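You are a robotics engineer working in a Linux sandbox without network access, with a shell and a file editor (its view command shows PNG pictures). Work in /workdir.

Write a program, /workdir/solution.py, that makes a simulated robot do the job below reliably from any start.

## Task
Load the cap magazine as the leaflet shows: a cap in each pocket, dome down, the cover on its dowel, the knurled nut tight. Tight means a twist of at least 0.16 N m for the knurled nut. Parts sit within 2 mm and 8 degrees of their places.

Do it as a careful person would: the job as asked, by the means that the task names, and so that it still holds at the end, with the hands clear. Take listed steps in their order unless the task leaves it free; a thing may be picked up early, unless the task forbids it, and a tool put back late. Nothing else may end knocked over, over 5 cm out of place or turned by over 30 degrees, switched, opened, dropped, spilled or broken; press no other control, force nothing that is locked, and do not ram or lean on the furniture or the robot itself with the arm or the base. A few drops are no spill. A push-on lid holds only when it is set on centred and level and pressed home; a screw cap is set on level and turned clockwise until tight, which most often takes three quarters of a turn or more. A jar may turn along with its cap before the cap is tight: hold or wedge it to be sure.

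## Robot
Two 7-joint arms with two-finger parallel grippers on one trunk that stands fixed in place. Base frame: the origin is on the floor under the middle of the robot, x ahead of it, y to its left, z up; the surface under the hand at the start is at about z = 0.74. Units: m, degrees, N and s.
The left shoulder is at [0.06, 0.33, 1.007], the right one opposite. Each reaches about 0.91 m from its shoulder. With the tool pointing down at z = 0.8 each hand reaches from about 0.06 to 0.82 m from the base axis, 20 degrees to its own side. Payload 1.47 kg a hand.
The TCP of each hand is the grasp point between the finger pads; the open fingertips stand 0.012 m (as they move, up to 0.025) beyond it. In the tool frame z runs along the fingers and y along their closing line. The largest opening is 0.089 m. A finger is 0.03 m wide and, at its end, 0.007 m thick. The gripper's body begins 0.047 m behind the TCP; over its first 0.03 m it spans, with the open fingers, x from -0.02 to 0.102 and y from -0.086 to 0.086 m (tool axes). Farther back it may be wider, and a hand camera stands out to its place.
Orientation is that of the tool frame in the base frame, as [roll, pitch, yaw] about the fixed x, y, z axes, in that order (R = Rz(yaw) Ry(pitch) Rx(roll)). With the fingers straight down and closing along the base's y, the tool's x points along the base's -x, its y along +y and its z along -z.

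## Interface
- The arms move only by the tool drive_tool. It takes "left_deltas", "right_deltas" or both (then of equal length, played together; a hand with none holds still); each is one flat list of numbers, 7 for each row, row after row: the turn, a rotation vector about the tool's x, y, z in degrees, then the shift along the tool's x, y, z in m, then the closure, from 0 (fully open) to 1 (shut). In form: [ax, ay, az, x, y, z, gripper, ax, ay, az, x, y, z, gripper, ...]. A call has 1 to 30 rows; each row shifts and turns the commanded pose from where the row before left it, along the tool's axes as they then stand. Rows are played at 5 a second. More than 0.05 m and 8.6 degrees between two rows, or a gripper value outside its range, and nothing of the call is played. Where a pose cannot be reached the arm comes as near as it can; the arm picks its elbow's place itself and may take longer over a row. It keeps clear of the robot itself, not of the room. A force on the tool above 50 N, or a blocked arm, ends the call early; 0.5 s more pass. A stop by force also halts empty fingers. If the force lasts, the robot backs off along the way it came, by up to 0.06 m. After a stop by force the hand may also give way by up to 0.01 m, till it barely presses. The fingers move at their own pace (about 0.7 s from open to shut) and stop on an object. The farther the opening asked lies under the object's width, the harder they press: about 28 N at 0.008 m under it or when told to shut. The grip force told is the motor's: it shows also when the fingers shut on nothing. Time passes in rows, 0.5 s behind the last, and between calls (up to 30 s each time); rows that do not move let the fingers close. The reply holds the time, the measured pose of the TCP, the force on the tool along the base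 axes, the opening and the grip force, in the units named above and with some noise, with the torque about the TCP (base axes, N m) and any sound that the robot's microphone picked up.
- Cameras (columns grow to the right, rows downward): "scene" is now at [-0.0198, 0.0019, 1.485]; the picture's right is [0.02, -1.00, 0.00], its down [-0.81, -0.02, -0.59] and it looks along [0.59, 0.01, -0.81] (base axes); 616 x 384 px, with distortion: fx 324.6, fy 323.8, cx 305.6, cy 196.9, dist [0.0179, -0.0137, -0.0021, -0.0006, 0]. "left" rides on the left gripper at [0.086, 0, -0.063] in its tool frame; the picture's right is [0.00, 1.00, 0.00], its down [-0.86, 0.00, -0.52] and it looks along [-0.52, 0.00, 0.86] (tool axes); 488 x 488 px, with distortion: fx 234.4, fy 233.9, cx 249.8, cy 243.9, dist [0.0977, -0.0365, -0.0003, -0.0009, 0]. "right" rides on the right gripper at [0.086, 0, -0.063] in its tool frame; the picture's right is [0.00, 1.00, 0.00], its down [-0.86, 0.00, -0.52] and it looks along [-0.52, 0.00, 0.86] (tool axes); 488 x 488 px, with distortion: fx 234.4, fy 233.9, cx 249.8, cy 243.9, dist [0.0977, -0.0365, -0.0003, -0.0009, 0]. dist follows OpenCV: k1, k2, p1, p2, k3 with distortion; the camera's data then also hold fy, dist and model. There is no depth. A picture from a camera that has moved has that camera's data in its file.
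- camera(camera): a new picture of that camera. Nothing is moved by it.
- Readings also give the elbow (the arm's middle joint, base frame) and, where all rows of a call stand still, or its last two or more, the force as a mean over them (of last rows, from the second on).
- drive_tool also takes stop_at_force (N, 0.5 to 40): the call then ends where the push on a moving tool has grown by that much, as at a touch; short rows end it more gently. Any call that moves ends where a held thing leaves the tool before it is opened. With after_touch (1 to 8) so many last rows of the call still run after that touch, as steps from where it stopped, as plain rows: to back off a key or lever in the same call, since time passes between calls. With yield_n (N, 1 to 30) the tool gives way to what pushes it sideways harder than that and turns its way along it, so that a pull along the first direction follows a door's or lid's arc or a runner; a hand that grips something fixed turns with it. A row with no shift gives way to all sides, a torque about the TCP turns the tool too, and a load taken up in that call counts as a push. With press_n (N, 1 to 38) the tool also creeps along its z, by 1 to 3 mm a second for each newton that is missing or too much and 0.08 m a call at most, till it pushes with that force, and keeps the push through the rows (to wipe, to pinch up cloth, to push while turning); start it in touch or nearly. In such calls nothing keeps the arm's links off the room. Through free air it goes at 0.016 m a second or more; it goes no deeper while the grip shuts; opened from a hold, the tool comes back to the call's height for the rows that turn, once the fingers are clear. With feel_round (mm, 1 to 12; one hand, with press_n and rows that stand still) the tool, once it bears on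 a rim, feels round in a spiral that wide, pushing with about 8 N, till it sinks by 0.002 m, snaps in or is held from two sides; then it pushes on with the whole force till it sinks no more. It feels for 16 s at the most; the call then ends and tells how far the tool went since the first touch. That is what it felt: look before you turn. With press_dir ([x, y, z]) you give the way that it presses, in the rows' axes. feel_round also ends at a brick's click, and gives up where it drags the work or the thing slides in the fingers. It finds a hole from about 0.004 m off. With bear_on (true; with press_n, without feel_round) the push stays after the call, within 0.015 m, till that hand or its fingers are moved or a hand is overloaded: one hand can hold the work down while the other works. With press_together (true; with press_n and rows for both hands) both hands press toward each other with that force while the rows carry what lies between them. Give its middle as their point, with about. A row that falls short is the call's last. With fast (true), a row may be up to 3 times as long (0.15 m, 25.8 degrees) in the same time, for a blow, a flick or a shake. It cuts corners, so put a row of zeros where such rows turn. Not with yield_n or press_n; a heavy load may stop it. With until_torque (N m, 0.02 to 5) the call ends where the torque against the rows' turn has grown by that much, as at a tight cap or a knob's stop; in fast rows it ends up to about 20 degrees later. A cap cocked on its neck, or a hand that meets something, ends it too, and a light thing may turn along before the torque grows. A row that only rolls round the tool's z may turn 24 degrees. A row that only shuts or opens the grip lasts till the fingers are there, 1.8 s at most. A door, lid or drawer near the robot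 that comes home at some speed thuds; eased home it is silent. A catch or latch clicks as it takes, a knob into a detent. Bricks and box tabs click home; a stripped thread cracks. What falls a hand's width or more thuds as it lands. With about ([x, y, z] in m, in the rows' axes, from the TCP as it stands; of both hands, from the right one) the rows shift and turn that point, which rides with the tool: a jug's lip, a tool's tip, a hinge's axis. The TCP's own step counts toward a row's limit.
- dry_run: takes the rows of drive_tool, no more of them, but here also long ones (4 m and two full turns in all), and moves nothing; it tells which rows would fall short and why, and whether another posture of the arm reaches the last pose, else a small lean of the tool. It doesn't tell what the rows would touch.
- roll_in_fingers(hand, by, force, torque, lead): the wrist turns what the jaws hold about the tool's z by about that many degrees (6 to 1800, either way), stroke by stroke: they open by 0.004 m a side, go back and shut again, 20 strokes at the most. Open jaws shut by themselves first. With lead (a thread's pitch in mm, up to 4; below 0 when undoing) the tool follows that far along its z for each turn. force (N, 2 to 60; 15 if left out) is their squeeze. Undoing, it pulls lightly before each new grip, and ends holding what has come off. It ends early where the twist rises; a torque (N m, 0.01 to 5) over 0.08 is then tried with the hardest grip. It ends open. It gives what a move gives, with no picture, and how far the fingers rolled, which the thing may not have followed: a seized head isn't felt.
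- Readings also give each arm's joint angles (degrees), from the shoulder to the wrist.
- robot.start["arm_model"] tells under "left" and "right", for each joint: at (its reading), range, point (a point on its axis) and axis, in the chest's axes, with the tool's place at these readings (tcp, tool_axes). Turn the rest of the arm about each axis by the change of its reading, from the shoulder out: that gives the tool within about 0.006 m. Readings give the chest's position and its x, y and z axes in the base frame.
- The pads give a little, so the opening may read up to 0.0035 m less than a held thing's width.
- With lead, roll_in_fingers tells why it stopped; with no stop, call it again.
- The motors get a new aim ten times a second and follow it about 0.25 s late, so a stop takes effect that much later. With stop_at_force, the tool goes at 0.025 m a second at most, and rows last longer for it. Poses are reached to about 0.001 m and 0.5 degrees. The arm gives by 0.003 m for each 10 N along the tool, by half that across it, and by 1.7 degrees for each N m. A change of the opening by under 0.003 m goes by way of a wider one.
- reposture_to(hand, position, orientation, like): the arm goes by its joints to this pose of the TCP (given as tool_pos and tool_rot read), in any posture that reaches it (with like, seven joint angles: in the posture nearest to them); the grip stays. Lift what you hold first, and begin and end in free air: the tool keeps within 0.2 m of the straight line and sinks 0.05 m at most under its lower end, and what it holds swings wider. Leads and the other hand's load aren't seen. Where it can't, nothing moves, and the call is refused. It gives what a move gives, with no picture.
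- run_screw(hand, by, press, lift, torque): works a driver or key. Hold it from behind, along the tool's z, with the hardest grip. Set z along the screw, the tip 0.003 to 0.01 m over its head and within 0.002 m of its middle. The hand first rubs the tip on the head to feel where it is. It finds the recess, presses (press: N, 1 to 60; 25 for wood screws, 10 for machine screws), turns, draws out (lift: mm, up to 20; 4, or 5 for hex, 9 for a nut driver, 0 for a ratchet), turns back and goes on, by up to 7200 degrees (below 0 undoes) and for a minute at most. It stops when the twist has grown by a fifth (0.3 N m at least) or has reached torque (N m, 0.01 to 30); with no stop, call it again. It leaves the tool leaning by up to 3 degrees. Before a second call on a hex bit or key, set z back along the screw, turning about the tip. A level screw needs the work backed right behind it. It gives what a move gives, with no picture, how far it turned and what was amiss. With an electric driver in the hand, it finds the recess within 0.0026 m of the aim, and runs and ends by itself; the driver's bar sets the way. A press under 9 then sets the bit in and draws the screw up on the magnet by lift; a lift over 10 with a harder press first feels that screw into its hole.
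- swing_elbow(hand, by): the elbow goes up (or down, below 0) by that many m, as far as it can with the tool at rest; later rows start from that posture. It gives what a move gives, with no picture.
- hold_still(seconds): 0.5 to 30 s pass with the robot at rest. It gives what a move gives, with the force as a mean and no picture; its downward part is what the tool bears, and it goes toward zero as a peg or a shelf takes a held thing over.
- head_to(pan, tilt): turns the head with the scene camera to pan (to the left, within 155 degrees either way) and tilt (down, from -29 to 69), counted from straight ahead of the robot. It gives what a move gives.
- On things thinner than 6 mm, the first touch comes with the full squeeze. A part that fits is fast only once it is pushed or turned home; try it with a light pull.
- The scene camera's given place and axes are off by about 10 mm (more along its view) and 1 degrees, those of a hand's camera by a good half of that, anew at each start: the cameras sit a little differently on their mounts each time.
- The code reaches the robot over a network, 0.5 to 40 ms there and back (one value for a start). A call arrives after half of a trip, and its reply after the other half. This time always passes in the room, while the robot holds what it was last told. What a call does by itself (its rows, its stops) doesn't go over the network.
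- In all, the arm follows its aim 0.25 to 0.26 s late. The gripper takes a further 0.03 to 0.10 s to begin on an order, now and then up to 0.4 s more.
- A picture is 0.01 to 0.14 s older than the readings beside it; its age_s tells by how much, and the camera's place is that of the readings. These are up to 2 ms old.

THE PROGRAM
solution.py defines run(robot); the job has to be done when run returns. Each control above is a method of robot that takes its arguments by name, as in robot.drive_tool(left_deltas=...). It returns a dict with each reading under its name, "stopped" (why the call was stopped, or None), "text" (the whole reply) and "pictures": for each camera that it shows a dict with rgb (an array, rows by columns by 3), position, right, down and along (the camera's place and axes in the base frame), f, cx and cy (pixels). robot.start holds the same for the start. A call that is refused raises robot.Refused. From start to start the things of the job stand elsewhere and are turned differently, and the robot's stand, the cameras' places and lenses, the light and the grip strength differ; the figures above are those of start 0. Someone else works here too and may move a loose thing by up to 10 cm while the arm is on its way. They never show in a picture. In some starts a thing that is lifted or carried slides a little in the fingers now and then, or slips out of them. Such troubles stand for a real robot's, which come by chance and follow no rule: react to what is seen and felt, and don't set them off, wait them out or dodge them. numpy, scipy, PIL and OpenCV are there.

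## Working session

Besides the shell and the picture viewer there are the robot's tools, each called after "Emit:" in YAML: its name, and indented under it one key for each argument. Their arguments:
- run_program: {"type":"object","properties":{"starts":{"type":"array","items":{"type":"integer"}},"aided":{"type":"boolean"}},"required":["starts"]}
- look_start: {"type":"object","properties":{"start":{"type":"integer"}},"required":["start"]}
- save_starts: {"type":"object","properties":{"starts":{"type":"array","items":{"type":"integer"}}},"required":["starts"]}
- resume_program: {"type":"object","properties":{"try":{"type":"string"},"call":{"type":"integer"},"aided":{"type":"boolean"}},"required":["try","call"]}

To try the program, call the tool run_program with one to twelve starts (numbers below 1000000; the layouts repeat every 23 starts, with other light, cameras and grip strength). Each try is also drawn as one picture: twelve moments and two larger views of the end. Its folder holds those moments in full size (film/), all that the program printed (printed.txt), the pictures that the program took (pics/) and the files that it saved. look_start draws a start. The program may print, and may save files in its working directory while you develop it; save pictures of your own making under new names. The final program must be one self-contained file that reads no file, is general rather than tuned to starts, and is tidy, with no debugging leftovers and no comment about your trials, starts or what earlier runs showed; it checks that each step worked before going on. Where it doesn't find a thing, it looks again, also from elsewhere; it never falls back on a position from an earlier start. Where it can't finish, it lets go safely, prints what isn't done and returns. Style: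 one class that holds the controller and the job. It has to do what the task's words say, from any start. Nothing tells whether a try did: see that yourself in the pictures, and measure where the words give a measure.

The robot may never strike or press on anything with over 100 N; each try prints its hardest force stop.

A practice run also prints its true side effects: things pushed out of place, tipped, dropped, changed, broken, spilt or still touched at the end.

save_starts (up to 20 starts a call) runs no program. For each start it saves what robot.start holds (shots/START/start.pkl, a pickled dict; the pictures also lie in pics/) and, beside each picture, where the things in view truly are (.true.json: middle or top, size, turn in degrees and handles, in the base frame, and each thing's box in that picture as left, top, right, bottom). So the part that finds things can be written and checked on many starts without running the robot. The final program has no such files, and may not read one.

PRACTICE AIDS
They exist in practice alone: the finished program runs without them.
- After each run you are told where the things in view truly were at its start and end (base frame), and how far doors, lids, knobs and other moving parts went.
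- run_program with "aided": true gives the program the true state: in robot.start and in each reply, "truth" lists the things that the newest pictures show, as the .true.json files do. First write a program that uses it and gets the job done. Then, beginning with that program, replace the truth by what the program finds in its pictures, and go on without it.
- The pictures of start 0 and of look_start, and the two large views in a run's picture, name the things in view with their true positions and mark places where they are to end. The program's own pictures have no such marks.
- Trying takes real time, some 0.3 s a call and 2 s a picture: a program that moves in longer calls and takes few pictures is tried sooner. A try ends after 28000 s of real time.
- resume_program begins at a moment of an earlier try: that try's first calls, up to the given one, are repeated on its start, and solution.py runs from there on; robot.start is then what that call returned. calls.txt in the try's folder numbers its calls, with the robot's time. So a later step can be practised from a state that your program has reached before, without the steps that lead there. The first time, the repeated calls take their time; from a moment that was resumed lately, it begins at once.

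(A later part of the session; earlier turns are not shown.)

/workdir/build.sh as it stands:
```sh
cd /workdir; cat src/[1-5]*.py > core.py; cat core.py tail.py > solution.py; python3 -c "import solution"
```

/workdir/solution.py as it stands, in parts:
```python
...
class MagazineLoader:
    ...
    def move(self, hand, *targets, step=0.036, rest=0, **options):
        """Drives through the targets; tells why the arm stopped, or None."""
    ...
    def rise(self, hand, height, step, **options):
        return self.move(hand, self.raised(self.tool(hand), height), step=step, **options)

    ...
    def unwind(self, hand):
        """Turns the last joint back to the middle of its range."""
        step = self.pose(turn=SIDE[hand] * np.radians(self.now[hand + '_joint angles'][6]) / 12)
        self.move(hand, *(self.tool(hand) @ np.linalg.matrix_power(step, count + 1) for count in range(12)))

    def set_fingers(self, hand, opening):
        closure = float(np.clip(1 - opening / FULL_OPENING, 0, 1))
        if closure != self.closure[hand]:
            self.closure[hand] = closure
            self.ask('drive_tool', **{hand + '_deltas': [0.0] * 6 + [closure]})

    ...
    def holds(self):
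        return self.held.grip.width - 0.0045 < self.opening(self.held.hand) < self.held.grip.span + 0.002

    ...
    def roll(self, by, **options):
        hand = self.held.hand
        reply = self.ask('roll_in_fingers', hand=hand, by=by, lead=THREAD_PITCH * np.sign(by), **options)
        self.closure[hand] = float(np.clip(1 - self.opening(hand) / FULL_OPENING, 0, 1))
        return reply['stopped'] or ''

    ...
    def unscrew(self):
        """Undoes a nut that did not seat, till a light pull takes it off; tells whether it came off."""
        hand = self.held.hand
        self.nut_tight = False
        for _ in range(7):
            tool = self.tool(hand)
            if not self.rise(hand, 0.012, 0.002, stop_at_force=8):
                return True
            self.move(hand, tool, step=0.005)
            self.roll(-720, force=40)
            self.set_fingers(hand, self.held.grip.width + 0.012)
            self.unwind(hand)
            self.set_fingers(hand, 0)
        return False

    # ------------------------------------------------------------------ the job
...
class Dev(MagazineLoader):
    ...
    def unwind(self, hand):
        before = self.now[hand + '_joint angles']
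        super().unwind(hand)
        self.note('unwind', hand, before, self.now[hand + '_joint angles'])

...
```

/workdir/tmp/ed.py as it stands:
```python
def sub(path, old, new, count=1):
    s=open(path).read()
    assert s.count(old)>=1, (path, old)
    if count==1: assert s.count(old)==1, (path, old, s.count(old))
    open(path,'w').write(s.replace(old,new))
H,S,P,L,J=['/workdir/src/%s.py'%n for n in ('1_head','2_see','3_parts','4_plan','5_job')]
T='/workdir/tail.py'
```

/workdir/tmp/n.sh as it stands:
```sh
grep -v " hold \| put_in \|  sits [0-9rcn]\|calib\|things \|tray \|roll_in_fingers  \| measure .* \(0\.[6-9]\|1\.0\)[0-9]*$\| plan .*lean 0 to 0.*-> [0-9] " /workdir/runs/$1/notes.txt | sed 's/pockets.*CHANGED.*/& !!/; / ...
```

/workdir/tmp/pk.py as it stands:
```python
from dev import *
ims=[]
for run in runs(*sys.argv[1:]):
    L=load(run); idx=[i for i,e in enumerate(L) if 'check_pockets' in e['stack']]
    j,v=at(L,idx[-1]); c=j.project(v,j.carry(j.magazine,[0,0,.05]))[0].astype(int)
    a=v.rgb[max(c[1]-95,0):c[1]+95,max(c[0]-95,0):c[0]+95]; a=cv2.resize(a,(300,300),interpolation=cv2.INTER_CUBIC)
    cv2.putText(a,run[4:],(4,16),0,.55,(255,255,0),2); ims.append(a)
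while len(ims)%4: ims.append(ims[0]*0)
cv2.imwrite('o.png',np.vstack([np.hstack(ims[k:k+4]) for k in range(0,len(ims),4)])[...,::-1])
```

```bash
cd /workdir; for s in 2 5 7 13 14 16 20 21; do echo "== $s"; sed -n '/sits cover/,$p' runs/026_start$s/notes.txt | sed 's/; the commanded pose.*{/ {/; s/ at \[[^]]*\] span/ span/' | grep -v "plan nut\|unwind\|roll_in_fingers  \|measure\| hold \|put_in\|changed by as much" | cut -d' ' -f3- | cut -c1-110; done
```

```text
== 2
376.0  sits cover [  0.04   -0.02    0.835 -11.087] 0.86
383.3 PICK FAILED nut#8(713.6 212.5 750.2 lean 0 to 0 turn 0 ?) 0.0418
386.9 update new ['nut#12(629.1 186.0 750.2 lean 0 to 0 turn 0 ?)'] missed []
396.4 orient nut#8(713.6 212.5 750.2 lean 0 to 0 turn 0 ?) 0.0
409.0 orient nut#12(631.8 186.8 750.2 lean 0 to 0 turn -9 ?) 0.95
427.3 DROPPED ON PURPOSE nut [ -1.075   0.096 108.612]
429.3 PUT FAILED nut [-0.83   0.371 20.513] 0.0
435.3 update new ['nut#13(564.0 26.0 818.2 lean 0 to 0 turn 0 ?)'] missed []
437.8 update new ['nut#14(558.8 67.5 818.2 lean 0 to 0 turn 0 ?)'] missed []
441.2 update new ['nut#15(557.5 40.3 818.2 lean 0 to 0 turn 0 ?)'] missed []
446.3 update new ['nut#16(580.7 75.8 818.2 lean 0 to 0 turn 0 ?)'] missed []
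446.3 orient nut#13(565.0 26.2 822.7 lean 90 to 178 turn 88 ?) 0.14
460.4 orient nut#14(574.7 49.7 838.0 lean 0 to 0 turn 13 ?) 0.73
460.4  NOT SEATED nut [-0.057 -0.273  8.067  6.954] 0.94
474.8 orient nut#15(574.7 49.9 837.7 lean 0 to 0 turn -6 ?) 0.75
474.8  NOT SEATED nut [-0.218  0.015  7.641 -1.285] 0.97
488.8 orient nut#16(574.7 49.9 837.9 lean 0 to 0 turn 5 ?) 0.75
488.8  NOT SEATED nut [-0.099 -0.013  8.002 27.203] 0.98
511.4 reply roll_in_fingers it has come off its thread and is still held {'fingers rolled': -150.0, 'strokes':
675.6 UNSCREW True [-0.535 -0.196 29.017] 0.0297
692.8 reply drive_tool stopped in row 2 (left hand): it sank and bears again, or is held from two sides {'the 
831.9 reply roll_in_fingers the twist at the wrist rose to the torque asked for {'fingers rolled': 1032.0, 'st
839.8 FAKED LOOSE
839.8  NOT SEATED nut [-0.273  0.39  -0.352  0.003] 0.96
850.9 orient nut#14(575.1 49.8 829.8 lean 0 to 0 turn -122 ?) 0.7
850.9  NOT SEATED nut [ 0.113 -0.061  0.384 -0.024] 0.9
1078.9 reply roll_in_fingers it has come off its thread and is still held {'fingers rolled': -170.0, 'strokes'
1088.0 UNSCREW True [ 0.354  0.837 23.102] 0.0303
1244.2 reply roll_in_fingers the twist at the wrist rose to the torque asked for {'fingers rolled': 129.0, 'st
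1252.1  sits nut [-0.311  0.535 -0.153  0.005] 0.96
== 5
436.6  sits cover [ 0.275 -0.384  1.32  -1.06 ] 0.85
456.8 DROPPED ON PURPOSE nut [-13.921 102.404  58.754]
458.8 PUT FAILED nut [-13.921 102.504 -29.146] 0.0
462.2 update new ['nut#13(614.8 50.1 750.4 lean 0 to 0 turn 0 ?)'] missed []
478.4 orient nut#13(614.7 50.4 750.4 lean 0 to 0 turn -8 ?) 0.96
515.6 put_down nut#13(519.7 79.8 750.4 lean 0 to 0 turn -56)
693.9 reply roll_in_fingers the twist at the wrist rose to the torque asked for {'fingers rolled': 184.0, 'str
699.4 FAKED LOOSE
699.4  NOT SEATED nut [-0.7   -0.431 -0.486  0.021] 1.0
710.2 orient nut#13(625.1 -49.9 830.0 lean 0 to 0 turn -91 ?) 0.72
710.2  NOT SEATED nut [-0.069 -0.213  0.032 -0.622] 0.98
1002.0 reply roll_in_fingers it has come off its thread and is still held {'fingers rolled': -720.0, 'strokes'
1011.5 UNSCREW True [-0.458  0.543 28.721] 0.0298
1179.4 reply roll_in_fingers the twist at the wrist rose to the torque asked for {'fingers rolled': 184.0, 'st
1184.9  sits nut [-0.622 -0.453 -0.517  0.003] 1.0
== 7
604.3  sits cover [ 0.71  -0.69   1.065  9.221] 0.89
619.6 DROPPED ON PURPOSE nut [  0.753   1.103 106.981]
621.7 PUT FAILED nut [ 0.853  1.203 19.081] 0.0
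628.0 SEARCH nut
673.8 update new ['nut#14(602.2 -106.2 818.3 lean 0 to 0 turn 0 ?)'] missed []
684.8 update new ['nut#15(546.9 -109.0 818.3 lean 0 to 0 turn 0 ?)'] missed []
693.2 update new ['nut#16(551.9 -83.0 818.3 lean 0 to 0 turn 0 ?)'] missed []
693.2 orient nut#14(602.9 -105.3 824.8 lean 124 to 123 turn 60 ?) 0.13
707.6 orient nut#15(575.0 -100.1 838.1 lean 0 to 0 turn 6 ?) 0.75
707.6  NOT SEATED nut [ 0.411 -0.24   8.007 21.966] 0.94
721.9 orient nut#16(556.0 -85.5 822.6 lean 57 to 102 turn 10 ?) 0.18
783.5 reply roll_in_fingers it has come off its thread and is still held {'fingers rolled': -541.0, 'strokes':
839.1 reply roll_in_fingers it has come off its thread and is still held {'fingers rolled': -531.0, 'strokes':
848.4 UNSCREW True [ 0.471  0.113 35.031] 0.0002
850.2 PUT FAILED nut [ 0.771 -0.187 59.831] 0.0002
855.2 SEARCH nut
908.8 update new ['nut#17(602.3 -106.1 818.3 lean 0 to 0 turn 0 ?)'] missed []
919.7 update new ['nut#18(547.7 -108.8 818.3 lean 0 to 0 turn 0 ?)'] missed []
923.1 update new ['nut#19(566.9 -123.5 818.3 lean 0 to 0 turn 0 ?)'] missed []
928.5 update new ['nut#20(551.5 -83.1 818.3 lean 0 to 0 turn 0 ?)'] missed []
928.5 orient nut#17(601.3 -106.3 824.1 lean 102 to -123 turn -71 ?) 0.16
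942.6 orient nut#18(574.9 -100.0 838.1 lean 0 to 0 turn 16 ?) 0.73
942.6  NOT SEATED nut [ 0.293 -0.121  8.036  6.422] 0.94
956.6 orient nut#19(565.6 -122.0 822.9 lean 90 to -153 turn -63 ?) 0.14
971.4 orient nut#20(556.3 -85.5 822.5 lean 56 to 105 turn 13 ?) 0.16
985.9 UNSCREW True [-1.     0.595 19.812] 0.0301
1150.8 reply roll_in_fingers the twist at the wrist rose to the torque asked for {'fingers rolled': 183.0, 'st
1156.3 FAKED LOOSE
1156.3  NOT SEATED nut [-0.73  -0.538 -0.37   0.01 ] 1.0
1167.3 orient nut#18(575.1 -100.0 829.9 lean 0 to 0 turn -62 ?) 0.73
1167.3  NOT SEATED nut [ 0.494 -0.022  0.908 -7.3  ] 0.98
1461.8 UNSCREW True [ 1.192  0.069 23.243] 0.03
1630.9 reply roll_in_fingers the twist at the wrist rose to the torque asked for {'fingers rolled': 281.0, 'st
1636.5  sits nut [-0.586 -0.557 -0.473  0.008] 1.0
== 13
496.0  sits cover [ 0.463 -0.576  1.009  7.066] 0.91
512.6 DROPPED ON PURPOSE nut [ -1.666   0.773 106.703]
514.7 PUT FAILED nut [-1.566  0.773 18.703] 0.0
520.9 SEARCH nut
609.8 orient nut#13(625.3 99.6 837.7 lean 0 to 0 turn -10 ?) 0.75
609.8  NOT SEATED nut [ 0.255 -0.171  7.836 -8.92 ] 1.0
625.3 UNSCREW True [-0.568  0.089 19.825] 0.0293
787.7 reply roll_in_fingers the twist at the wrist rose to the torque asked for {'fingers rolled': 184.0, 'str
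793.4 FAKED LOOSE
793.4  NOT SEATED nut [-0.64   0.388 -0.728  0.006] 0.98
804.5 orient nut#13(625.2 99.5 829.7 lean 0 to 0 turn -30 ?) 0.71
804.5  NOT SEATED nut [  0.055  -0.257   0.277 -17.218] 0.97
1095.5 UNSCREW True [-0.178 -0.5   21.996] 0.0295
1250.2 reply roll_in_fingers the twist at the wrist rose to the torque asked for {'fingers rolled': 134.0, 'st
1258.3  sits nut [-0.397  0.362 -0.547  0.002] 1.0
== 14
624.9  sits cover [ 0.66   0.154  1.227 -2.066] 0.9
649.3 DROPPED ON PURPOSE nut [-75.333 -36.656  76.945]
651.3 PUT FAILED nut [-75.233 -36.756 -10.955] 0.0001
655.0 update new ['nut#15(421.8 -92.4 750.6 lean 0 to 0 turn 0 ?)'] missed []
667.4 orient nut#15(422.2 -92.5 748.6 lean 180 to 0 turn -95 ?) 0.95
696.7 put_down nut#15(405.8 -87.9 755.6 lean 90 to -53 turn -143)
713.5 reply drive_tool stopped in row 10 (right hand): the held thing left the tool {} 
713.5 PUT DOWN FAILED nut#15(404.4 -87.7 755.4 lean 90 to -54 turn -144)
718.9 update new ['nut#16(489.0 -172.3 750.6 lean 0 to 0 turn 0 ?)'] missed []
731.4 orient nut#16(487.0 -168.6 755.5 lean 90 to -103 turn -13 ?) 0.83
767.9 put_down nut#16(392.5 -86.9 755.5 lean 90 to -140 turn -50)
798.3 put_down nut#16(399.3 -80.3 750.6 lean 0 to 0 turn 174)
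974.7 reply roll_in_fingers the twist at the wrist rose to the torque asked for {'fingers rolled': 134.0, 'str
982.7 FAKED LOOSE
982.7  NOT SEATED nut [-0.714 -0.105 -0.979  0.014] 0.98
994.0 orient nut#16(575.1 -100.0 830.2 lean 0 to 0 turn 40 ?) 0.71
994.0  NOT SEATED nut [ 0.179  0.07  -0.074  0.021] 0.97
1282.5 UNSCREW True [ 0.324 -0.639 24.377] 0.0301
1436.3 reply roll_in_fingers the twist at the wrist rose to the torque asked for {'fingers rolled': 135.0, 'st
1444.3  sits nut [-0.764 -0.009 -0.333 -0.006] 0.96
== 16
550.6  sits cover [ 0.878  0.498  0.323 -8.127] 0.84
569.1 DROPPED ON PURPOSE nut [  1.072  11.231 108.296]
571.1 PUT FAILED nut [ 1.072 11.331 20.396] 0.0
574.6 update new ['nut#14(639.8 152.6 750.1 lean 0 to 0 turn 0 ?)'] missed []
588.8 orient nut#14(640.0 152.7 748.1 lean 180 to 0 turn -101 ?) 0.83
625.5 put_down nut#14(606.0 192.5 755.0 lean 90 to -58 turn 32)
655.0 put_down nut#14(598.7 200.8 750.1 lean 0 to 0 turn -92)
828.2 reply roll_in_fingers the twist at the wrist rose to the torque asked for {'fingers rolled': 149.0, 'str
836.2 FAKED LOOSE
836.2  NOT SEATED nut [-0.074  0.262 -0.356  0.002] 1.0
847.1 orient nut#14(574.9 50.3 829.7 lean 0 to 0 turn 88 ?) 0.72
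847.1  NOT SEATED nut [ 0.092  0.105 -0.088  0.717] 0.95
1135.6 UNSCREW True [ 1.34   0.98  22.848] 0.0292
1294.2 reply roll_in_fingers the twist at the wrist rose to the torque asked for {'fingers rolled': 1.0, 'stro
1299.8  sits nut [-0.235  0.126 -0.772  0.003] 1.0
== 20
395.9  sits cover [ 0.505 -0.246  1.422  4.229] 0.84
433.9 put_down nut#9(480.1 79.9 750.3 lean 0 to 0 turn 14)
453.9 DROPPED ON PURPOSE nut [-52.186  69.089  78.158]
455.9 PUT FAILED nut [-52.186  69.089  -9.842] 0.0
459.4 update new ['nut#12(489.9 250.6 750.3 lean 0 to 0 turn 0 ?)'] missed []
480.8 orient nut#12(490.3 245.2 755.2 lean 90 to 27 turn -63 ?) 0.85
515.7 put_down nut#12(480.3 119.1 750.3 lean 0 to 0 turn -130)
680.9 reply roll_in_fingers the twist at the wrist rose to the torque asked for {'fingers rolled': 1031.0, 'st
689.1 FAKED LOOSE
689.1  NOT SEATED nut [-0.185  0.393 -0.371  0.002] 0.98
709.3 orient nut#12(575.1 -50.3 830.3 lean 0 to 0 turn 90 ?) 0.72
709.3  NOT SEATED nut [ 0.165 -0.262  0.181 -0.057] 0.95
988.1 reply roll_in_fingers it has come off its thread and is still held {'fingers rolled': -295.0, 'strokes':
995.3 UNSCREW True [-1.657 -0.315 27.436] 0.0302
1018.4 reply drive_tool  {'the right tool went since the first touch': [0.0019, 0.0014, -0.0027]} 
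1173.4 reply roll_in_fingers the twist at the wrist rose to the torque asked for {'fingers rolled': 183.0, 'st
1179.0  sits nut [-0.686 -0.311 -0.591  0.009] 1.0
== 21
602.8  sits cover [ 0.59  -0.407  0.63  12.634] 0.9
627.6 DROPPED ON PURPOSE nut [-45.529   0.554  88.695]
629.6 PUT FAILED nut [-45.629   0.554   0.695] 0.0
633.1 update new ['nut#16(526.9 -98.5 818.3 lean 0 to 0 turn 0 ?)'] missed []
645.7 orient nut#16(527.4 -98.6 817.9 lean 0 to 0 turn 14 ?) 0.95
674.8 reply drive_tool stopped in row 2 (right hand): it sank and bears again, or is held from two sides {'the
917.2 reply roll_in_fingers the twist at the wrist rose to the torque asked for {'fingers rolled': 629.0, 'str
925.2 FAKED LOOSE
925.2  NOT SEATED nut [-0.579 -0.384 -0.32   0.029] 1.0
936.1 orient nut#16(574.8 -100.2 830.3 lean 0 to 0 turn -87 ?) 0.72
936.1  NOT SEATED nut [ 0.379 -0.163  0.415 -1.292] 0.98
1164.3 reply roll_in_fingers it has come off its thread and is still held {'fingers rolled': -180.0, 'strokes'
1245.0 UNSCREW True [ 0.429 -0.708 29.279] 0.0296
1390.3 reply roll_in_fingers the twist at the wrist rose to the torque asked for {'fingers rolled': 1080.0, 's
1398.2  sits nut [-0.847  0.016 -0.084 -0.002] 1.0
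```

```bash
cd /workdir; sed -n '/orient nut#16(527/,/FAKED/p' runs/026_start21/notes.txt | cut -c1-230; for d in runs/024_* runs/023_*; do echo -n "$(basename $d) "; grep "roll_in" $d/notes.txt | sed "s/.*rolled': //; s/, 'strokes': /\//; s/}//" | tr '\n' ' '; grep "put_in nut" $d/notes.txt | cut -d' ' -f6-; done
```

```text
464 107 645.7 orient nut#16(527.4 -98.6 817.9 lean 0 to 0 turn 14 ?) 0.95
464 107 645.7 plan nut#16(527.4 -98.6 817.9 lean 0 to 0 turn 14) right [30.  0.  0.] at [ 0.     0.    17.672] span 0.03 play 0.012 -> nut [ 0.574 -0.1  ] cost 1.5 cpu 0.5
477 110 662.9 hold nut [-0.421 -0.409 -0.573 77.303  0.043] 0.98 
484 110 674.8 reply drive_tool stopped in row 2 (right hand): it sank and bears again, or is held from two sides; the commanded pose is now t {'the right tool went since the first touch': [0.0, -0.0002, -0.0021]} 
485 110 675.5 put_in nut [ 0.468  0.128 -0.807] 0.0293
486 110 736.9 reply roll_in_fingers  {'fingers rolled': 1060.0, 'strokes': 7} 
487 110 796.1 reply roll_in_fingers  {'fingers rolled': 900.0, 'strokes': 6} 
488 110 863.0 reply roll_in_fingers  {'fingers rolled': 420.0, 'strokes': 8} 
489 110 917.2 reply roll_in_fingers the twist at the wrist rose to the torque asked for {'fingers rolled': 629.0, 'strokes': 6} 
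492 110 925.2 unwind right [35.9, 22.8, -13.3, 101.9, 5.7, 55.6, 97.0] [22.9, 22.4, 1.7, 101.7, -1.6, 55.5, 4.8]
492 110 925.2 FAKED LOOSE
024_start202 1090.0/7  890.0/6  184.0/4  [ 0.522  0.32  -0.237] 0.03
024_start31 1060.0/7  910.0/6  184.0/4  [ 0.405  0.362 -0.296] 0.0296
024_start32 1060.0/7  910.0/6  184.0/4  [-0.412 -0.048 -0.418] 0.0297
024_start35 1090.0/7  1022.0/8  [-0.185  0.758 -0.237] 0.0297
024_start36 1080.0/7  900.0/6  135.0/3  [-0.304  0.139 -0.584] 0.0297
024_start37 1060.0/7  930.0/6  134.0/3  [-0.336 -0.26  -0.265] 0.0296
024_start38 1080.0/7  900.0/6  174.0/4  [ 0.248  0.202 -0.141] 0.03
024_start39 1090.0/7  1032.0/8  [ 0.574  0.026 -0.465] 0.0296
024_start40 1070.0/7  900.0/6  183.0/5  [-0.36   0.192 -0.456] 0.029
024_start41 1090.0/7  900.0/6  212.0/5  [ 0.106  0.608 -0.511] 0.0299
024_start42 1060.0/7  910.0/6  184.0/4  [ 0.223 -0.172  0.246] 0.0293
024_start43 1060.0/7  930.0/6  134.0/3  [ 0.644 -0.016 -0.518] 0.0292
023_start23 1080.0/7  900.0/6  135.0/3  [-0.267  0.839  0.266] 0.029
023_start24 1070.0/7  900.0/6  183.0/4  [-0.65   0.016 -0.547] 0.0295
023_start25 1080.0/7  900.0/6  184.0/4  [ 0.6   -0.684  0.213] 0.0293
023_start26 1080.0/7  900.0/6  184.0/4  [ 0.411  0.161 -0.229] 0.0299
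023_start27 1060.0/7  910.0/6  183.0/4  [ 0.274 -0.182 -0.548] 0.0296
023_start28 1070.0/7  900.0/6  183.0/4  [-0.104  0.252 -0.408] 0.0293
023_start29 1080.0/7  1032.0/8  [ 0.134  0.092 -0.408] 0.0292
023_start30 1080.0/7  890.0/6  183.0/4  [-0.093  0.891  0.217] 0.0292
023_start31 023_start33 1060.0/7  920.0/6  134.0/3  [ 0.197  0.47  -0.266] 0.0296
023_start34 1070.0/7  900.0/6  183.0/4  [-0.048 -0.196 -1.122] 0.0293
023_start44 1060.0/7  930.0/6  134.0/3  [-0.549  0.052 -0.857] 0.0296
```

```bash
cd /workdir/tmp; python3 - <<'E'
from ed import *
sub(J,"""            if not self.rise(hand, 0.012, 0.002, stop_at_force=8):
                return True
            self.move(hand, tool, step=0.005)
            self.roll(-720, force=40)
            self.set_fingers(hand, self.held.grip.width + 0.012)
            self.unwind(hand)
            self.set_fingers(hand, 0)
""","""            if not self.rise(hand, 0.012, 0.002, stop_at_force=8):
                self.unwind(hand)
                return self.holds()
            self.move(hand, tool, step=0.005)
            if 'come off' not in self.roll(-720, force=40):
                self.set_fingers(hand, self.held.grip.width + 0.012)
                self.unwind(hand)
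            self.set_fingers(hand, 0)
""")
E
sh ../build.sh; grep -n "^FAKE\|^DROPS\|^SEED\|^ON_SP" ../solution.py; sed -i 's/grep -v " hold /grep -v "unwind\\|plan rotor\\|plan cover\\|plan nut\\| measure \\| hold /' n.sh; cat n.sh
```

```text
1520:DROPS = {}      # development: how many carries of each kind are let fall on purpose
1521:SEED = 0
1522:FAKE_LOOSE = False
1523:ON_SPINDLE = 0
grep -v "unwind\|plan rotor\|plan cover\|plan nut\| measure \| hold \| put_in \|  sits [0-9rcn]\|calib\|things \|tray \|roll_in_fingers  \| measure .* \(0\.[6-9]\|1\.0\)[0-9]*$\| plan .*lean 0 to 0.*-> [0-9] " /workdir/runs/$1/notes.txt | sed 's/pockets.*CHANGED.*/& !!/; /!!$/!s/pockets .*/pockets/; s/; the commanded pose.*{/ {/; s/ at \[[^]]*\] span/ span/' | cut -c1-${2:-170}
```

Emit:
run_program:
  starts: [45,46,47,48,49,50,51,52,53,54,55,56]

```text
start 45: the program ran to its end; ended at 653 s after 373 calls; force stops 0; side effects: none; picture: runs/027_start45/film.png
truly, at the start (base frame, m): blue rotor middle [0.437, -0.033, 0.755], turned 165.0 degrees; clear cover middle [0.49, 0.325, 0.748], turned -93.0 degrees; domed copper cap middle [0.71, -0.128, 0.751], turned -169.0 degrees; domed copper cap middle [0.754, -0.191, 0.751], turned -137.0 degrees; domed copper cap middle [0.712, -0.001, 0.751], turned 5.0 degrees; domed copper cap middle [0.717, -0.333, 0.751], turned 73.0 degrees; domed copper cap middle [0.712, -0.253, 0.751], turned 148.0 degrees; domed copper cap middle [0.635, -0.169, 0.751], turned -71.0 degrees; domed copper cap middle [0.385, -0.28, 0.751], turned 150.0 degrees; domed copper cap middle [0.455, -0.386, 0.751], turned 78.0 degrees; knurled nut middle [0.761, -0.024, 0.749], turned -22.0 degrees
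truly, at the end (base frame, m): blue rotor middle [0.575, -0.05, 0.789], turned 90.0 degrees; clear cover middle [0.585, -0.05, 0.812], turned -90.0 degrees; domed copper cap middle [0.611, -0.065, 0.785], turned -128.0 degrees; domed copper cap middle [0.59, -0.014, 0.786], turned -165.0 degrees; domed copper cap middle [0.59, -0.086, 0.785], turned 1.0 degrees; domed copper cap middle [0.611, -0.035, 0.786], turned -101.0 degrees; domed copper cap middle [0.56, -0.014, 0.785], turned -42.0 degrees; domed copper cap middle [0.539, -0.064, 0.785], turned -122.0 degrees; domed copper cap middle [0.56, -0.086, 0.785], turned 82.0 degrees; knurled nut middle [0.575, -0.05, 0.829], turned -25.0 degrees
real 1403 pics 81

start 46: the program ran to its end; ended at 599 s after 332 calls; force stops 0; side effects: none; picture: runs/027_start46/film.png
truly, at the start (base frame, m): blue rotor middle [0.369, 0.114, 0.755], turned -70.0 degrees; clear cover middle [0.525, 0.392, 0.748], turned -71.0 degrees; domed copper cap middle [0.346, -0.231, 0.751], turned 30.0 degrees; domed copper cap middle [0.613, -0.398, 0.751], turned 72.0 degrees; domed copper cap middle [0.422, -0.237, 0.751], turned -102.0 degrees; domed copper cap middle [0.724, -0.133, 0.751], turned 107.0 degrees; domed copper cap middle [0.582, 0.125, 0.751], turned 38.0 degrees; domed copper cap middle [0.438, -0.023, 0.751], turned 162.0 degrees; domed copper cap middle [0.66, -0.267, 0.751], turned -2.0 degrees; domed copper cap middle [0.393, -0.134, 0.751], turned -1.0 degrees; knurled nut middle [0.756, 0.016, 0.749], turned -54.0 degrees
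truly, at the end (base frame, m): blue rotor middle [0.575, 0.0, 0.789], turned -90.0 degrees; clear cover middle [0.586, 0.0, 0.812], turned -90.0 degrees; domed copper cap middle [0.539, -0.015, 0.785], turned 117.0 degrees; domed copper cap middle [0.56, -0.036, 0.785], turned 60.0 degrees; domed copper cap middle [0.59, -0.036, 0.785], turned 126.0 degrees; domed copper cap middle [0.59, 0.036, 0.786], turned 17.0 degrees; domed copper cap middle [0.611, 0.015, 0.785], turned -130.0 degrees; domed copper cap middle [0.611, -0.015, 0.785], turned 55.0 degrees; domed copper cap middle [0.56, 0.036, 0.785], turned -1.0 degrees; knurled nut middle [0.575, 0.0, 0.829], turned -42.0 degrees
real 1277 pics 71

start 47: the program ran to its end; ended at 623 s after 331 calls; force stops 0; side effects: none; picture: runs/027_start47/film.png
truly, at the start (base frame, m): blue rotor middle [0.499, 0.008, 0.755], turned 30.0 degrees; clear cover middle [0.564, 0.343, 0.748], turned -112.0 degrees; domed copper cap middle [0.748, -0.402, 0.751], turned -101.0 degrees; domed copper cap middle [0.46, -0.327, 0.751], turned -28.0 degrees; domed copper cap middle [0.755, -0.013, 0.751], turned 42.0 degrees; domed copper cap middle [0.644, -0.437, 0.751], turned 75.0 degrees; domed copper cap middle [0.766, -0.169, 0.751], turned 92.0 degrees; domed copper cap middle [0.518, -0.156, 0.751], turned 46.0 degrees; domed copper cap middle [0.477, -0.127, 0.751], turned -155.0 degrees; domed copper cap middle [0.713, -0.203, 0.751], turned 75.0 degrees; knurled nut middle [0.613, 0.068, 0.749], turned -145.0 degrees
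truly, at the end (base frame, m): blue rotor middle [0.625, -0.05, 0.789], turned 90.0 degrees; clear cover middle [0.635, -0.05, 0.812], turned -90.0 degrees; domed copper cap middle [0.61, -0.086, 0.785], turned -116.0 degrees; domed copper cap middle [0.589, -0.035, 0.786], turned 31.0 degrees; domed copper cap middle [0.64, -0.086, 0.785], turned 37.0 degrees; domed copper cap middle [0.61, -0.014, 0.785], turned 124.0 degrees; domed copper cap middle [0.589, -0.065, 0.786], turned -180.0 degrees; domed copper cap middle [0.64, -0.014, 0.786], turned 33.0 degrees; domed copper cap middle [0.661, -0.035, 0.785], turned 117.0 degrees; domed copper cap middle [0.661, -0.065, 0.785], turned 117.0 degrees; knurled nut middle [0.625, -0.05, 0.829], turned 152.0 degrees
real 1315 pics 82

start 48: the program ran to its end; ended at 705 s after 394 calls; force stops 0; side effects: none; picture: runs/027_start48/film.png
truly, at the start (base frame, m): blue rotor middle [0.608, 0.306, 0.755], turned -143.0 degrees; clear cover middle [0.559, 0.519, 0.748], turned -117.0 degrees; domed copper cap middle [0.582, -0.34, 0.751], turned -1.0 degrees; domed copper cap middle [0.7, 0.068, 0.751], turned -122.0 degrees; domed copper cap middle [0.447, 0.017, 0.751], turned 144.0 degrees; domed copper cap middle [0.391, -0.221, 0.751], turned -70.0 degrees; domed copper cap middle [0.606, 0.2, 0.751], turned 121.0 degrees; domed copper cap middle [0.41, 0.06, 0.751], turned -113.0 degrees; domed copper cap middle [0.738, 0.077, 0.751], turned -123.0 degrees; domed copper cap middle [0.456, -0.051, 0.751], turned -77.0 degrees; knurled nut middle [0.713, 0.213, 0.749], turned 16.0 degrees
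truly, at the end (base frame, m): blue rotor middle [0.575, 0.05, 0.789], turned -90.0 degrees; clear cover middle [0.586, 0.05, 0.812], turned -91.0 degrees; domed copper cap middle [0.611, 0.065, 0.785], turned -179.0 degrees; domed copper cap middle [0.539, 0.035, 0.785], turned 101.0 degrees; domed copper cap middle [0.56, 0.086, 0.785], turned -50.0 degrees; domed copper cap middle [0.59, 0.014, 0.785], turned 148.0 degrees; domed copper cap middle [0.611, 0.035, 0.785], turned 171.0 degrees; domed copper cap middle [0.59, 0.086, 0.786], turned -147.0 degrees; domed copper cap middle [0.56, 0.014, 0.785], turned -66.0 degrees; knurled nut middle [0.575, 0.05, 0.829], turned 33.0 degrees
real 1509 pics 91

start 49: the program ran to its end; ended at 683 s after 373 calls; force stops 0; side effects: none; picture: runs/027_start49/film.png
truly, at the start (base frame, m): blue rotor middle [0.503, 0.221, 0.755], turned -111.0 degrees; clear cover middle [0.643, 0.384, 0.748], turned 10.0 degrees; domed copper cap middle [0.669, 0.263, 0.751], turned 5.0 degrees; domed copper cap middle [0.419, -0.227, 0.751], turned 24.0 degrees; domed copper cap middle [0.53, -0.166, 0.751], turned 63.0 degrees; domed copper cap middle [0.511, 0.071, 0.751], turned 118.0 degrees; domed copper cap middle [0.665, -0.329, 0.751], turned -51.0 degrees; domed copper cap middle [0.785, 0.004, 0.751], turned -3.0 degrees; domed copper cap middle [0.644, 0.183, 0.751], turned 158.0 degrees; domed copper cap middle [0.666, -0.152, 0.751], turned -52.0 degrees; knurled nut middle [0.75, 0.211, 0.749], turned -60.0 degrees
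truly, at the end (base frame, m): blue rotor middle [0.625, 0.05, 0.789], turned -90.0 degrees; clear cover middle [0.636, 0.05, 0.812], turned -90.0 degrees; domed copper cap middle [0.64, 0.086, 0.785], turned -11.0 degrees; domed copper cap middle [0.61, 0.086, 0.785], turned 94.0 degrees; domed copper cap middle [0.589, 0.035, 0.785], turned 9.0 degrees; domed copper cap middle [0.661, 0.035, 0.785], turned -138.0 degrees; domed copper cap middle [0.64, 0.014, 0.785], turned 40.0 degrees; domed copper cap middle [0.661, 0.065, 0.785], turned 104.0 degrees; domed copper cap middle [0.61, 0.014, 0.786], turned -81.0 degrees; knurled nut middle [0.625, 0.05, 0.829], turned -56.0 degrees
real 1445 pics 91

start 50: the program ran to its end; ended at 595 s after 328 calls; force stops 0; side effects: none; picture: runs/027_start50/film.png
truly, at the start (base frame, m): blue rotor middle [0.566, 0.213, 0.755], turned -77.0 degrees; clear cover middle [0.692, 0.388, 0.748], turned 144.0 degrees; domed copper cap middle [0.45, 0.136, 0.751], turned -119.0 degrees; domed copper cap middle [0.647, -0.276, 0.751], turned 98.0 degrees; domed copper cap middle [0.379, -0.165, 0.751], turned 9.0 degrees; domed copper cap middle [0.457, 0.017, 0.751], turned 95.0 degrees; domed copper cap middle [0.714, -0.061, 0.751], turned -20.0 degrees; domed copper cap middle [0.524, -0.384, 0.751], turned -10.0 degrees; domed copper cap middle [0.704, -0.012, 0.751], turned 83.0 degrees; domed copper cap middle [0.676, -0.332, 0.751], turned 167.0 degrees; knurled nut middle [0.667, -0.151, 0.749], turned 67.0 degrees
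truly, at the end (base frame, m): blue rotor middle [0.575, 0.05, 0.789], turned -90.0 degrees; clear cover middle [0.586, 0.05, 0.812], turned -90.0 degrees; domed copper cap middle [0.539, 0.035, 0.786], turned -63.0 degrees; domed copper cap middle [0.611, 0.065, 0.785], turned -146.0 degrees; domed copper cap middle [0.56, 0.086, 0.785], turned 13.0 degrees; domed copper cap middle [0.611, 0.035, 0.785], turned 103.0 degrees; domed copper cap middle [0.59, 0.014, 0.785], turned -4.0 degrees; domed copper cap middle [0.56, 0.014, 0.786], turned -24.0 degrees; domed copper cap middle [0.59, 0.086, 0.785], turned 107.0 degrees; domed copper cap middle [0.539, 0.065, 0.785], turned -136.0 degrees; knurled nut middle [0.575, 0.05, 0.829], turned 86.0 degrees
real 1258 pics 69

start 51: the program ran to its end; ended at 612 s after 337 calls; force stops 0; side effects: none; picture: runs/027_start51/film.png
truly, at the start (base frame, m): blue rotor middle [0.5, 0.131, 0.755], turned 149.0 degrees; clear cover middle [0.691, 0.315, 0.748], turned 14.0 degrees; domed copper cap middle [0.456, 0.0, 0.751], turned 179.0 degrees; domed copper cap middle [0.438, -0.238, 0.751], turned -157.0 degrees; domed copper cap middle [0.813, -0.025, 0.751], turned -60.0 degrees; domed copper cap middle [0.48, -0.158, 0.751], turned -132.0 degrees; domed copper cap middle [0.778, -0.085, 0.751], turned -107.0 degrees; domed copper cap middle [0.75, -0.194, 0.751], turned -22.0 degrees; domed copper cap middle [0.637, -0.398, 0.751], turned 169.0 degrees; domed copper cap middle [0.533, -0.124, 0.751], turned -61.0 degrees; knurled nut middle [0.569, 0.362, 0.749], turned 168.0 degrees
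truly, at the end (base frame, m): blue rotor middle [0.625, -0.05, 0.789], turned 90.0 degrees; clear cover middle [0.635, -0.05, 0.812], turned -90.0 degrees; domed copper cap middle [0.661, -0.035, 0.785], turned 78.0 degrees; domed copper cap middle [0.61, -0.086, 0.785], turned 179.0 degrees; domed copper cap middle [0.589, -0.065, 0.785], turned 27.0 degrees; domed copper cap middle [0.64, -0.086, 0.785], turned -80.0 degrees; domed copper cap middle [0.64, -0.014, 0.785], turned -51.0 degrees; domed copper cap middle [0.61, -0.014, 0.785], turned -161.0 degrees; domed copper cap middle [0.661, -0.065, 0.786], turned -3.0 degrees; knurled nut middle [0.625, -0.05, 0.829], turned 134.0 degrees
real 1314 pics 79

start 52: the program ran to its end; ended at 842 s after 471 calls; force stops 0; side effects: none; picture: runs/027_start52/film.png
truly, at the start (base frame, m): blue rotor middle [0.527, 0.346, 0.755], turned 179.0 degrees; clear cover middle [0.786, 0.3, 0.748], turned 10.0 degrees; domed copper cap middle [0.782, -0.065, 0.751], turned -138.0 degrees; domed copper cap middle [0.438, -0.198, 0.751], turned 51.0 degrees; domed copper cap middle [0.511, 0.077, 0.751], turned 18.0 degrees; domed copper cap middle [0.812, -0.163, 0.751], turned 170.0 degrees; domed copper cap middle [0.555, 0.15, 0.751], turned 89.0 degrees; domed copper cap middle [0.741, -0.291, 0.751], turned 52.0 degrees; domed copper cap middle [0.452, -0.261, 0.751], turned -48.0 degrees; domed copper cap middle [0.553, -0.185, 0.751], turned 30.0 degrees; knurled nut middle [0.66, 0.205, 0.749], turned 69.0 degrees
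truly, at the end (base frame, m): blue rotor middle [0.625, 0.05, 0.789], turned 90.0 degrees; clear cover middle [0.635, 0.051, 0.812], turned -90.0 degrees; domed copper cap middle [0.64, 0.014, 0.785], turned -122.0 degrees; domed copper cap middle [0.661, 0.035, 0.785], turned 166.0 degrees; domed copper cap middle [0.589, 0.035, 0.786], turned -121.0 degrees; domed copper cap middle [0.64, 0.086, 0.785], turned 153.0 degrees; domed copper cap middle [0.661, 0.065, 0.785], turned 91.0 degrees; domed copper cap middle [0.61, 0.014, 0.785], turned 35.0 degrees; domed copper cap middle [0.609, 0.086, 0.786], turned -123.0 degrees; knurled nut middle [0.625, 0.05, 0.829], turned 57.0 degrees
real 1766 pics 105

start 53: the program ran to its end; ended at 749 s after 452 calls; force stops 0; side effects: none; picture: runs/027_start53/film.png
truly, at the start (base frame, m): blue rotor middle [0.446, 0.049, 0.755], turned 65.0 degrees; clear cover middle [0.658, 0.295, 0.748], turned -24.0 degrees; domed copper cap middle [0.698, -0.268, 0.751], turned -19.0 degrees; domed copper cap middle [0.434, -0.375, 0.751], turned 122.0 degrees; domed copper cap middle [0.523, -0.49, 0.751], turned 175.0 degrees; domed copper cap middle [0.716, -0.195, 0.751], turned 46.0 degrees; domed copper cap middle [0.734, -0.039, 0.751], turned -87.0 degrees; domed copper cap middle [0.554, 0.037, 0.751], turned 64.0 degrees; domed copper cap middle [0.703, -0.147, 0.751], turned -172.0 degrees; domed copper cap middle [0.488, -0.199, 0.751], turned -84.0 degrees; knurled nut middle [0.587, 0.087, 0.749], turned 128.0 degrees
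truly, at the end (base frame, m): blue rotor middle [0.575, -0.1, 0.789], turned 90.0 degrees; clear cover middle [0.586, -0.1, 0.812], turned -91.0 degrees; domed copper cap middle [0.611, -0.085, 0.785], turned -132.0 degrees; domed copper cap middle [0.539, -0.115, 0.786], turned -137.0 degrees; domed copper cap middle [0.56, -0.136, 0.785], turned -177.0 degrees; domed copper cap middle [0.611, -0.115, 0.785], turned 13.0 degrees; domed copper cap middle [0.59, -0.064, 0.785], turned -86.0 degrees; domed copper cap middle [0.56, -0.064, 0.786], turned 67.0 degrees; domed copper cap middle [0.59, -0.136, 0.786], turned 153.0 degrees; domed copper cap middle [0.539, -0.085, 0.785], turned -77.0 degrees; knurled nut middle [0.575, -0.1, 0.829], turned 121.0 degrees
real 1581 pics 98

start 54: the program ran to its end; ended at 556 s after 303 calls; force stops 0; side effects: none; picture: runs/027_start54/film.png
truly, at the start (base frame, m): blue rotor middle [0.622, 0.166, 0.755], turned -109.0 degrees; clear cover middle [0.672, 0.356, 0.748], turned -79.0 degrees; domed copper cap middle [0.38, -0.241, 0.751], turned 127.0 degrees; domed copper cap middle [0.781, 0.044, 0.751], turned 6.0 degrees; domed copper cap middle [0.77, -0.345, 0.751], turned -7.0 degrees; domed copper cap middle [0.636, -0.166, 0.751], turned 60.0 degrees; domed copper cap middle [0.472, 0.058, 0.751], turned 98.0 degrees; domed copper cap middle [0.522, -0.199, 0.751], turned -100.0 degrees; domed copper cap middle [0.601, -0.397, 0.751], turned 101.0 degrees; domed copper cap middle [0.514, -0.075, 0.751], turned -53.0 degrees; knurled nut middle [0.734, -0.138, 0.749], turned 172.0 degrees
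truly, at the end (base frame, m): blue rotor middle [0.625, -0.05, 0.789], turned -90.0 degrees; clear cover middle [0.635, -0.05, 0.812], turned -90.0 degrees; domed copper cap middle [0.61, -0.086, 0.785], turned 93.0 degrees; domed copper cap middle [0.64, -0.014, 0.785], turned -15.0 degrees; domed copper cap middle [0.61, -0.014, 0.785], turned 2.0 degrees; domed copper cap middle [0.64, -0.086, 0.786], turned -7.0 degrees; domed copper cap middle [0.589, -0.065, 0.785], turned 152.0 degrees; domed copper cap middle [0.661, -0.035, 0.785], turned -167.0 degrees; domed copper cap middle [0.589, -0.035, 0.785], turned 161.0 degrees; domed copper cap middle [0.661, -0.065, 0.785], turned -45.0 degrees; knurled nut middle [0.625, -0.05, 0.829], turned -147.0 degrees
real 1225 pics 69

start 55: the program ran to its end; ended at 639 s after 343 calls; force stops 0; side effects: none; picture: runs/027_start55/film.png
truly, at the start (base frame, m): blue rotor middle [0.516, 0.122, 0.755], turned -14.0 degrees; clear cover middle [0.509, 0.286, 0.748], turned 81.0 degrees; domed copper cap middle [0.671, 0.089, 0.751], turned -161.0 degrees; domed copper cap middle [0.747, -0.115, 0.751], turned -167.0 degrees; domed copper cap middle [0.415, -0.293, 0.751], turned -101.0 degrees; domed copper cap middle [0.453, -0.078, 0.751], turned 22.0 degrees; domed copper cap middle [0.492, -0.252, 0.751], turned -28.0 degrees; domed copper cap middle [0.775, -0.23, 0.751], turned 148.0 degrees; domed copper cap middle [0.728, -0.253, 0.751], turned 82.0 degrees; domed copper cap middle [0.464, -0.141, 0.751], turned 165.0 degrees; knurled nut middle [0.491, 0.007, 0.749], turned 140.0 degrees
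truly, at the end (base frame, m): blue rotor middle [0.625, -0.05, 0.789], turned -90.0 degrees; clear cover middle [0.636, -0.05, 0.812], turned -91.0 degrees; domed copper cap middle [0.64, -0.014, 0.785], turned -176.0 degrees; domed copper cap middle [0.64, -0.086, 0.785], turned -143.0 degrees; domed copper cap middle [0.589, -0.064, 0.785], turned -2.0 degrees; domed copper cap middle [0.589, -0.035, 0.785], turned 44.0 degrees; domed copper cap middle [0.61, -0.014, 0.785], turned -12.0 degrees; domed copper cap middle [0.661, -0.035, 0.785], turned -101.0 degrees; domed copper cap middle [0.661, -0.065, 0.785], turned 97.0 degrees; domed copper cap middle [0.61, -0.086, 0.785], turned 122.0 degrees; knurled nut middle [0.625, -0.05, 0.829], turned 124.0 degrees
real 1359 pics 79

start 56: the program ran to its end; ended at 616 s after 370 calls; force stops 0; side effects: none; picture: runs/027_start56/film.png
truly, at the start (base frame, m): blue rotor middle [0.453, -0.099, 0.755], turned -153.0 degrees; clear cover middle [0.63, 0.214, 0.748], turned 7.0 degrees; domed copper cap middle [0.454, -0.289, 0.751], turned -157.0 degrees; domed copper cap middle [0.69, -0.27, 0.751], turned 42.0 degrees; domed copper cap middle [0.526, -0.218, 0.751], turned 84.0 degrees; domed copper cap middle [0.788, -0.182, 0.751], turned 128.0 degrees; domed copper cap middle [0.752, -0.341, 0.751], turned -106.0 degrees; domed copper cap middle [0.46, -0.429, 0.751], turned -16.0 degrees; domed copper cap middle [0.518, -0.422, 0.751], turned 26.0 degrees; domed copper cap middle [0.481, -0.238, 0.751], turned 149.0 degrees; knurled nut middle [0.759, -0.03, 0.749], turned -168.0 degrees
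truly, at the end (base frame, m): blue rotor middle [0.625, -0.1, 0.789], turned -90.0 degrees; clear cover middle [0.635, -0.1, 0.812], turned -90.0 degrees; domed copper cap middle [0.661, -0.085, 0.785], turned 14.0 degrees; knurled nut middle [0.625, -0.1, 0.829], turned 161.0 degrees
real 1342 pics 71
```

```bash
cd /workdir; for s in 45 46 47 48 49 50 51 52 53 54 55 56; do echo "== $s"; sh tmp/n.sh 027_start$s 130 | grep -v "pockets$\|rose to the torque\| plan " | cut -d' ' -f2-; done; grep -c "rose to the torque" runs/027_*/notes.txt | tr '\n' ' '; cd tmp; python3 pk.py 027
```

```text
== 45
25 100.7 PICK FAILED rotor#1(438.3 -32.8 752.6 lean 0 to 0 turn 74 ?) 0.0395
26 104.5 update new ['rotor#12(380.4 -72.8 752.6 lean 0 to 0 turn 0 ?)'] missed []
28 112.9 orient rotor#1(431.8 -36.4 735.7 lean 29 to 33 turn 78 ?) 0.11
31 136.4 orient rotor#12(375.0 -67.7 752.6 lean 0 to 0 turn 74 ?) 0.78
77 462.2 put_down nut#7(480.5 80.2 750.6 lean 0 to 0 turn 14)
== 46
67 401.3 put_down nut#8(440.0 -40.3 750.3 lean 0 to 0 turn 16)
== 47
23 88.6 update new [] missed ['nut#8(612.3 69.4 750.6 lean 0 to 0 turn 0 ?)']
26 105.5 orient nut#8(613.2 67.5 750.6 lean 0 to 0 turn -6 ?) 0.77
36 174.1 PICK FAILED cap#3(766.4 -168.7 752.6 lean 0 to 0 turn 0 ?) 0.0285
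37 176.9 update new ['cap#12(802.6 -113.9 752.6 lean 0 to 0 turn 0 ?)'] missed []
39 186.4 orient cap#3(766.4 -168.7 751.6 lean 180 to 0 turn 180 ?) 0.0
42 199.8 orient cap#12(802.0 -116.4 752.6 lean 0 to 0 turn 4 ?) 0.83
== 48
41 209.0 reply drive_tool stopped in row 4 (left hand): the held thing left the tool {} 
41 209.0 PUT FAILED 7 [-149.737  -15.701   -1.591] 0.0
42 212.5 update new ['cap#12(463.7 42.1 752.4 lean 0 to 0 turn 0 ?)'] missed []
46 224.5 orient cap#12(463.4 41.5 748.4 lean 90 to 58 turn -32 ?) 0.99
66 364.8 reply drive_tool stopped in row 4 (right hand): the force on the tool changed by as much as was asked {} 3
66 367.5 put_down cap#12(431.8 48.5 748.4 lean 90 to 134 turn 44)
68 397.6 put_down cap#12(440.5 41.1 752.4 lean 0 to 0 turn -92)
76 458.8 reply drive_tool stopped in row 12 (left hand): the held thing left the tool {} 
76 458.8 PUT FAILED cover [-12.989 262.974  -0.049] 0.0
77 462.3 update new ['cover#13(555.3 419.5 750.4 lean 0 to 0 turn -26 ?)'] missed []
81 475.7 orient cover#13(555.4 418.3 749.4 lean 0 to 0 turn -26 ?) 0.94
== 49
23 89.1 update new [] missed ['nut#11(645.0 375.0 750.5 lean 0 to 0 turn 0 ?)']
26 106.1 orient nut#11(644.7 373.0 748.5 lean 180 to 0 turn 165 ?) 0.48
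28 114.4 PICK FAILED rotor#1(503.1 221.6 752.5 lean 0 to 0 turn -21 ?) 0.0397
29 117.4 update new ['rotor#13(449.9 261.1 752.5 lean 0 to 0 turn 0 ?)'] missed []
31 125.9 orient rotor#1(510.3 237.1 757.1 lean 5 to 177 turn 24 ?) 0.16
34 138.4 orient rotor#13(442.5 262.6 752.5 lean 0 to 0 turn -20 ?) 0.79
66 348.0 reply drive_tool stopped in row 9 (right hand): the held thing left the tool {} 
66 348.0 PUT FAILED 3 [  48.144 -253.264    4.928] 0.0001
67 351.5 update new ['cap#14(659.3 -284.0 752.5 lean 0 to 0 turn 0 ?)'] missed []
71 364.7 orient cap#14(658.3 -284.8 752.8 lean 25 to 85 turn -7 ?) 0.97
== 50
== 51
29 138.4 PICK FAILED cap#2(814.9 -24.0 752.3 lean 0 to 0 turn 0 ?) 0.0276
30 141.1 update new ['cap#12(742.8 -59.7 752.3 lean 0 to 0 turn 0 ?)'] missed []
32 150.7 orient cap#2(814.9 -24.0 751.3 lean 180 to 0 turn 180 ?) 0.0
35 164.0 orient cap#12(745.5 -58.3 752.3 lean 0 to 0 turn -10 ?) 0.82
== 52
41 226.1 reply drive_tool stopped in row 8 (left hand): the held thing left the tool {} 
41 226.1 PUT FAILED 7 [-94.181  26.524  28.091] 0.0003
42 229.8 update new ['cap#12(494.2 87.1 752.0 lean 0 to 0 turn 0 ?)'] missed []
46 242.0 orient cap#12(494.3 86.9 748.0 lean 90 to 153 turn 63 ?) 1.0
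50 266.9 PUT FAILED 7 [-108.338 -220.512   -4.095] 0.0
51 270.9 update new ['cap#13(551.0 -220.2 752.0 lean 0 to 0 turn 0 ?)'] missed []
55 293.7 orient cap#13(550.9 -219.6 748.0 lean 90 to -94 turn -4 ?) 0.92
71 428.6 reply drive_tool stopped in row 4 (right hand): the force on the tool changed by as much as was asked {} 3
71 431.2 put_down cap#12(480.6 40.0 752.0 lean 0 to 0 turn -174)
77 483.4 reply drive_tool stopped in row 4 (right hand): the force on the tool changed by as much as was asked {} 3
77 486.1 put_down cap#13(508.0 -204.0 748.0 lean 90 to -164 turn -74)
79 529.5 put_down cap#13(441.5 -80.4 752.0 lean 0 to 0 turn -161)
88 588.4 reply drive_tool stopped in row 11 (left hand): the force on the tool changed by as much as was asked {} 10
88 605.5 reply drive_tool  {'the left tool went since the first touch': [0.0006, -0.0006, -0.0006]} 
89 609.7  NOT SEATED cover [  0.735   1.479   3.125 -37.65 ] 0.73
92 622.2 orient cover#7(625.1 50.1 817.0 lean 3 to -15 turn -0 ?) 0.88
92 622.2  NOT SEATED cover [  0.847   0.137   3.986 -15.341] 0.71
94 632.4 pockets 0:-CHANGED z0.0 m0.73 | 1:-CHANGED z0.0 m0.62 | 2:-CHANGED z-0.0 m0.76 | 3:-CHANGED z0.2 m0.89 | 4:-CHANGED z
96 646.4 reply drive_tool stopped in row 5 (left hand): the held thing left the tool {} 25
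96 646.4 PUT FAILED cover [ 2.874 -2.12  38.947] 0.0
97 649.8 update new ['cover#14(624.3 50.9 818.0 lean 0 to 0 turn -0 ?)'] missed []
101 661.8 orient cover#14(624.8 50.2 812.8 lean 0 to 0 turn 0 ?) 0.86
101 661.8 CLAIMED sits cover [0.603 0.175 0.379 3.789] 0.86
== 53
53 304.5 PUT FAILED 5 [-125.037 -239.611   -4.127] 0.0
54 308.0 update new ['cap#12(414.4 -342.7 752.4 lean 0 to 0 turn 0 ?)'] missed []
58 320.1 orient cap#12(414.8 -343.1 748.3 lean 90 to 138 turn 48 ?) 0.98
62 352.1 reply drive_tool stopped in row 5 (right hand): the held thing left the tool {} 25
62 352.1 PUT FAILED 5 [ -36.821 -354.164   -4.488] 0.0003
63 355.6 update new ['cap#13(523.3 -490.7 752.4 lean 0 to 0 turn 0 ?)'] missed []
67 368.3 orient cap#13(523.6 -490.6 752.4 lean 0 to 0 turn 22 ?) 0.97
71 396.6 reply drive_tool stopped in row 5 (right hand): the held thing left the tool {} 25
71 396.6 PUT FAILED 5 [ -37.077 -353.895   -9.905] 0.0002
72 400.1 update new ['cap#14(523.2 -490.0 752.4 lean 0 to 0 turn 0 ?)'] missed []
76 412.4 orient cap#14(523.3 -490.1 752.4 lean 0 to 0 turn -14 ?) 0.97
84 482.8 put_down cap#12(440.1 -359.3 752.4 lean 0 to 0 turn -37)
== 54
== 55
25 107.8 PICK FAILED rotor#1(516.9 122.4 752.2 lean 0 to 0 turn 76 ?) 0.0399
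26 119.5 update new ['rotor#12(456.7 135.1 752.3 lean 0 to 0 turn 0 ?)'] missed []
28 127.8 orient rotor#1(520.3 123.8 758.1 lean 7 to 164 turn 34 ?) 0.17
31 140.2 orient rotor#12(449.5 138.3 752.3 lean 0 to 0 turn 78 ?) 0.88
== 56
67 423.9 put_down nut#8(520.0 39.5 750.6 lean 0 to 0 turn -3)
runs/027_start45/notes.txt:1 runs/027_start46/notes.txt:1 runs/027_start47/notes.txt:1 runs/027_start48/notes.txt:1 runs/027_start49/notes.txt:1 runs/027_start50/notes.txt:1 runs/027_start51/notes.txt:1 runs/027_start52/notes.txt:1 runs/027_start53/notes.txt:1 runs/027_start54/notes.txt:1 runs/027_start55/notes.txt:1 runs/027_start56/notes.txt:1 
```

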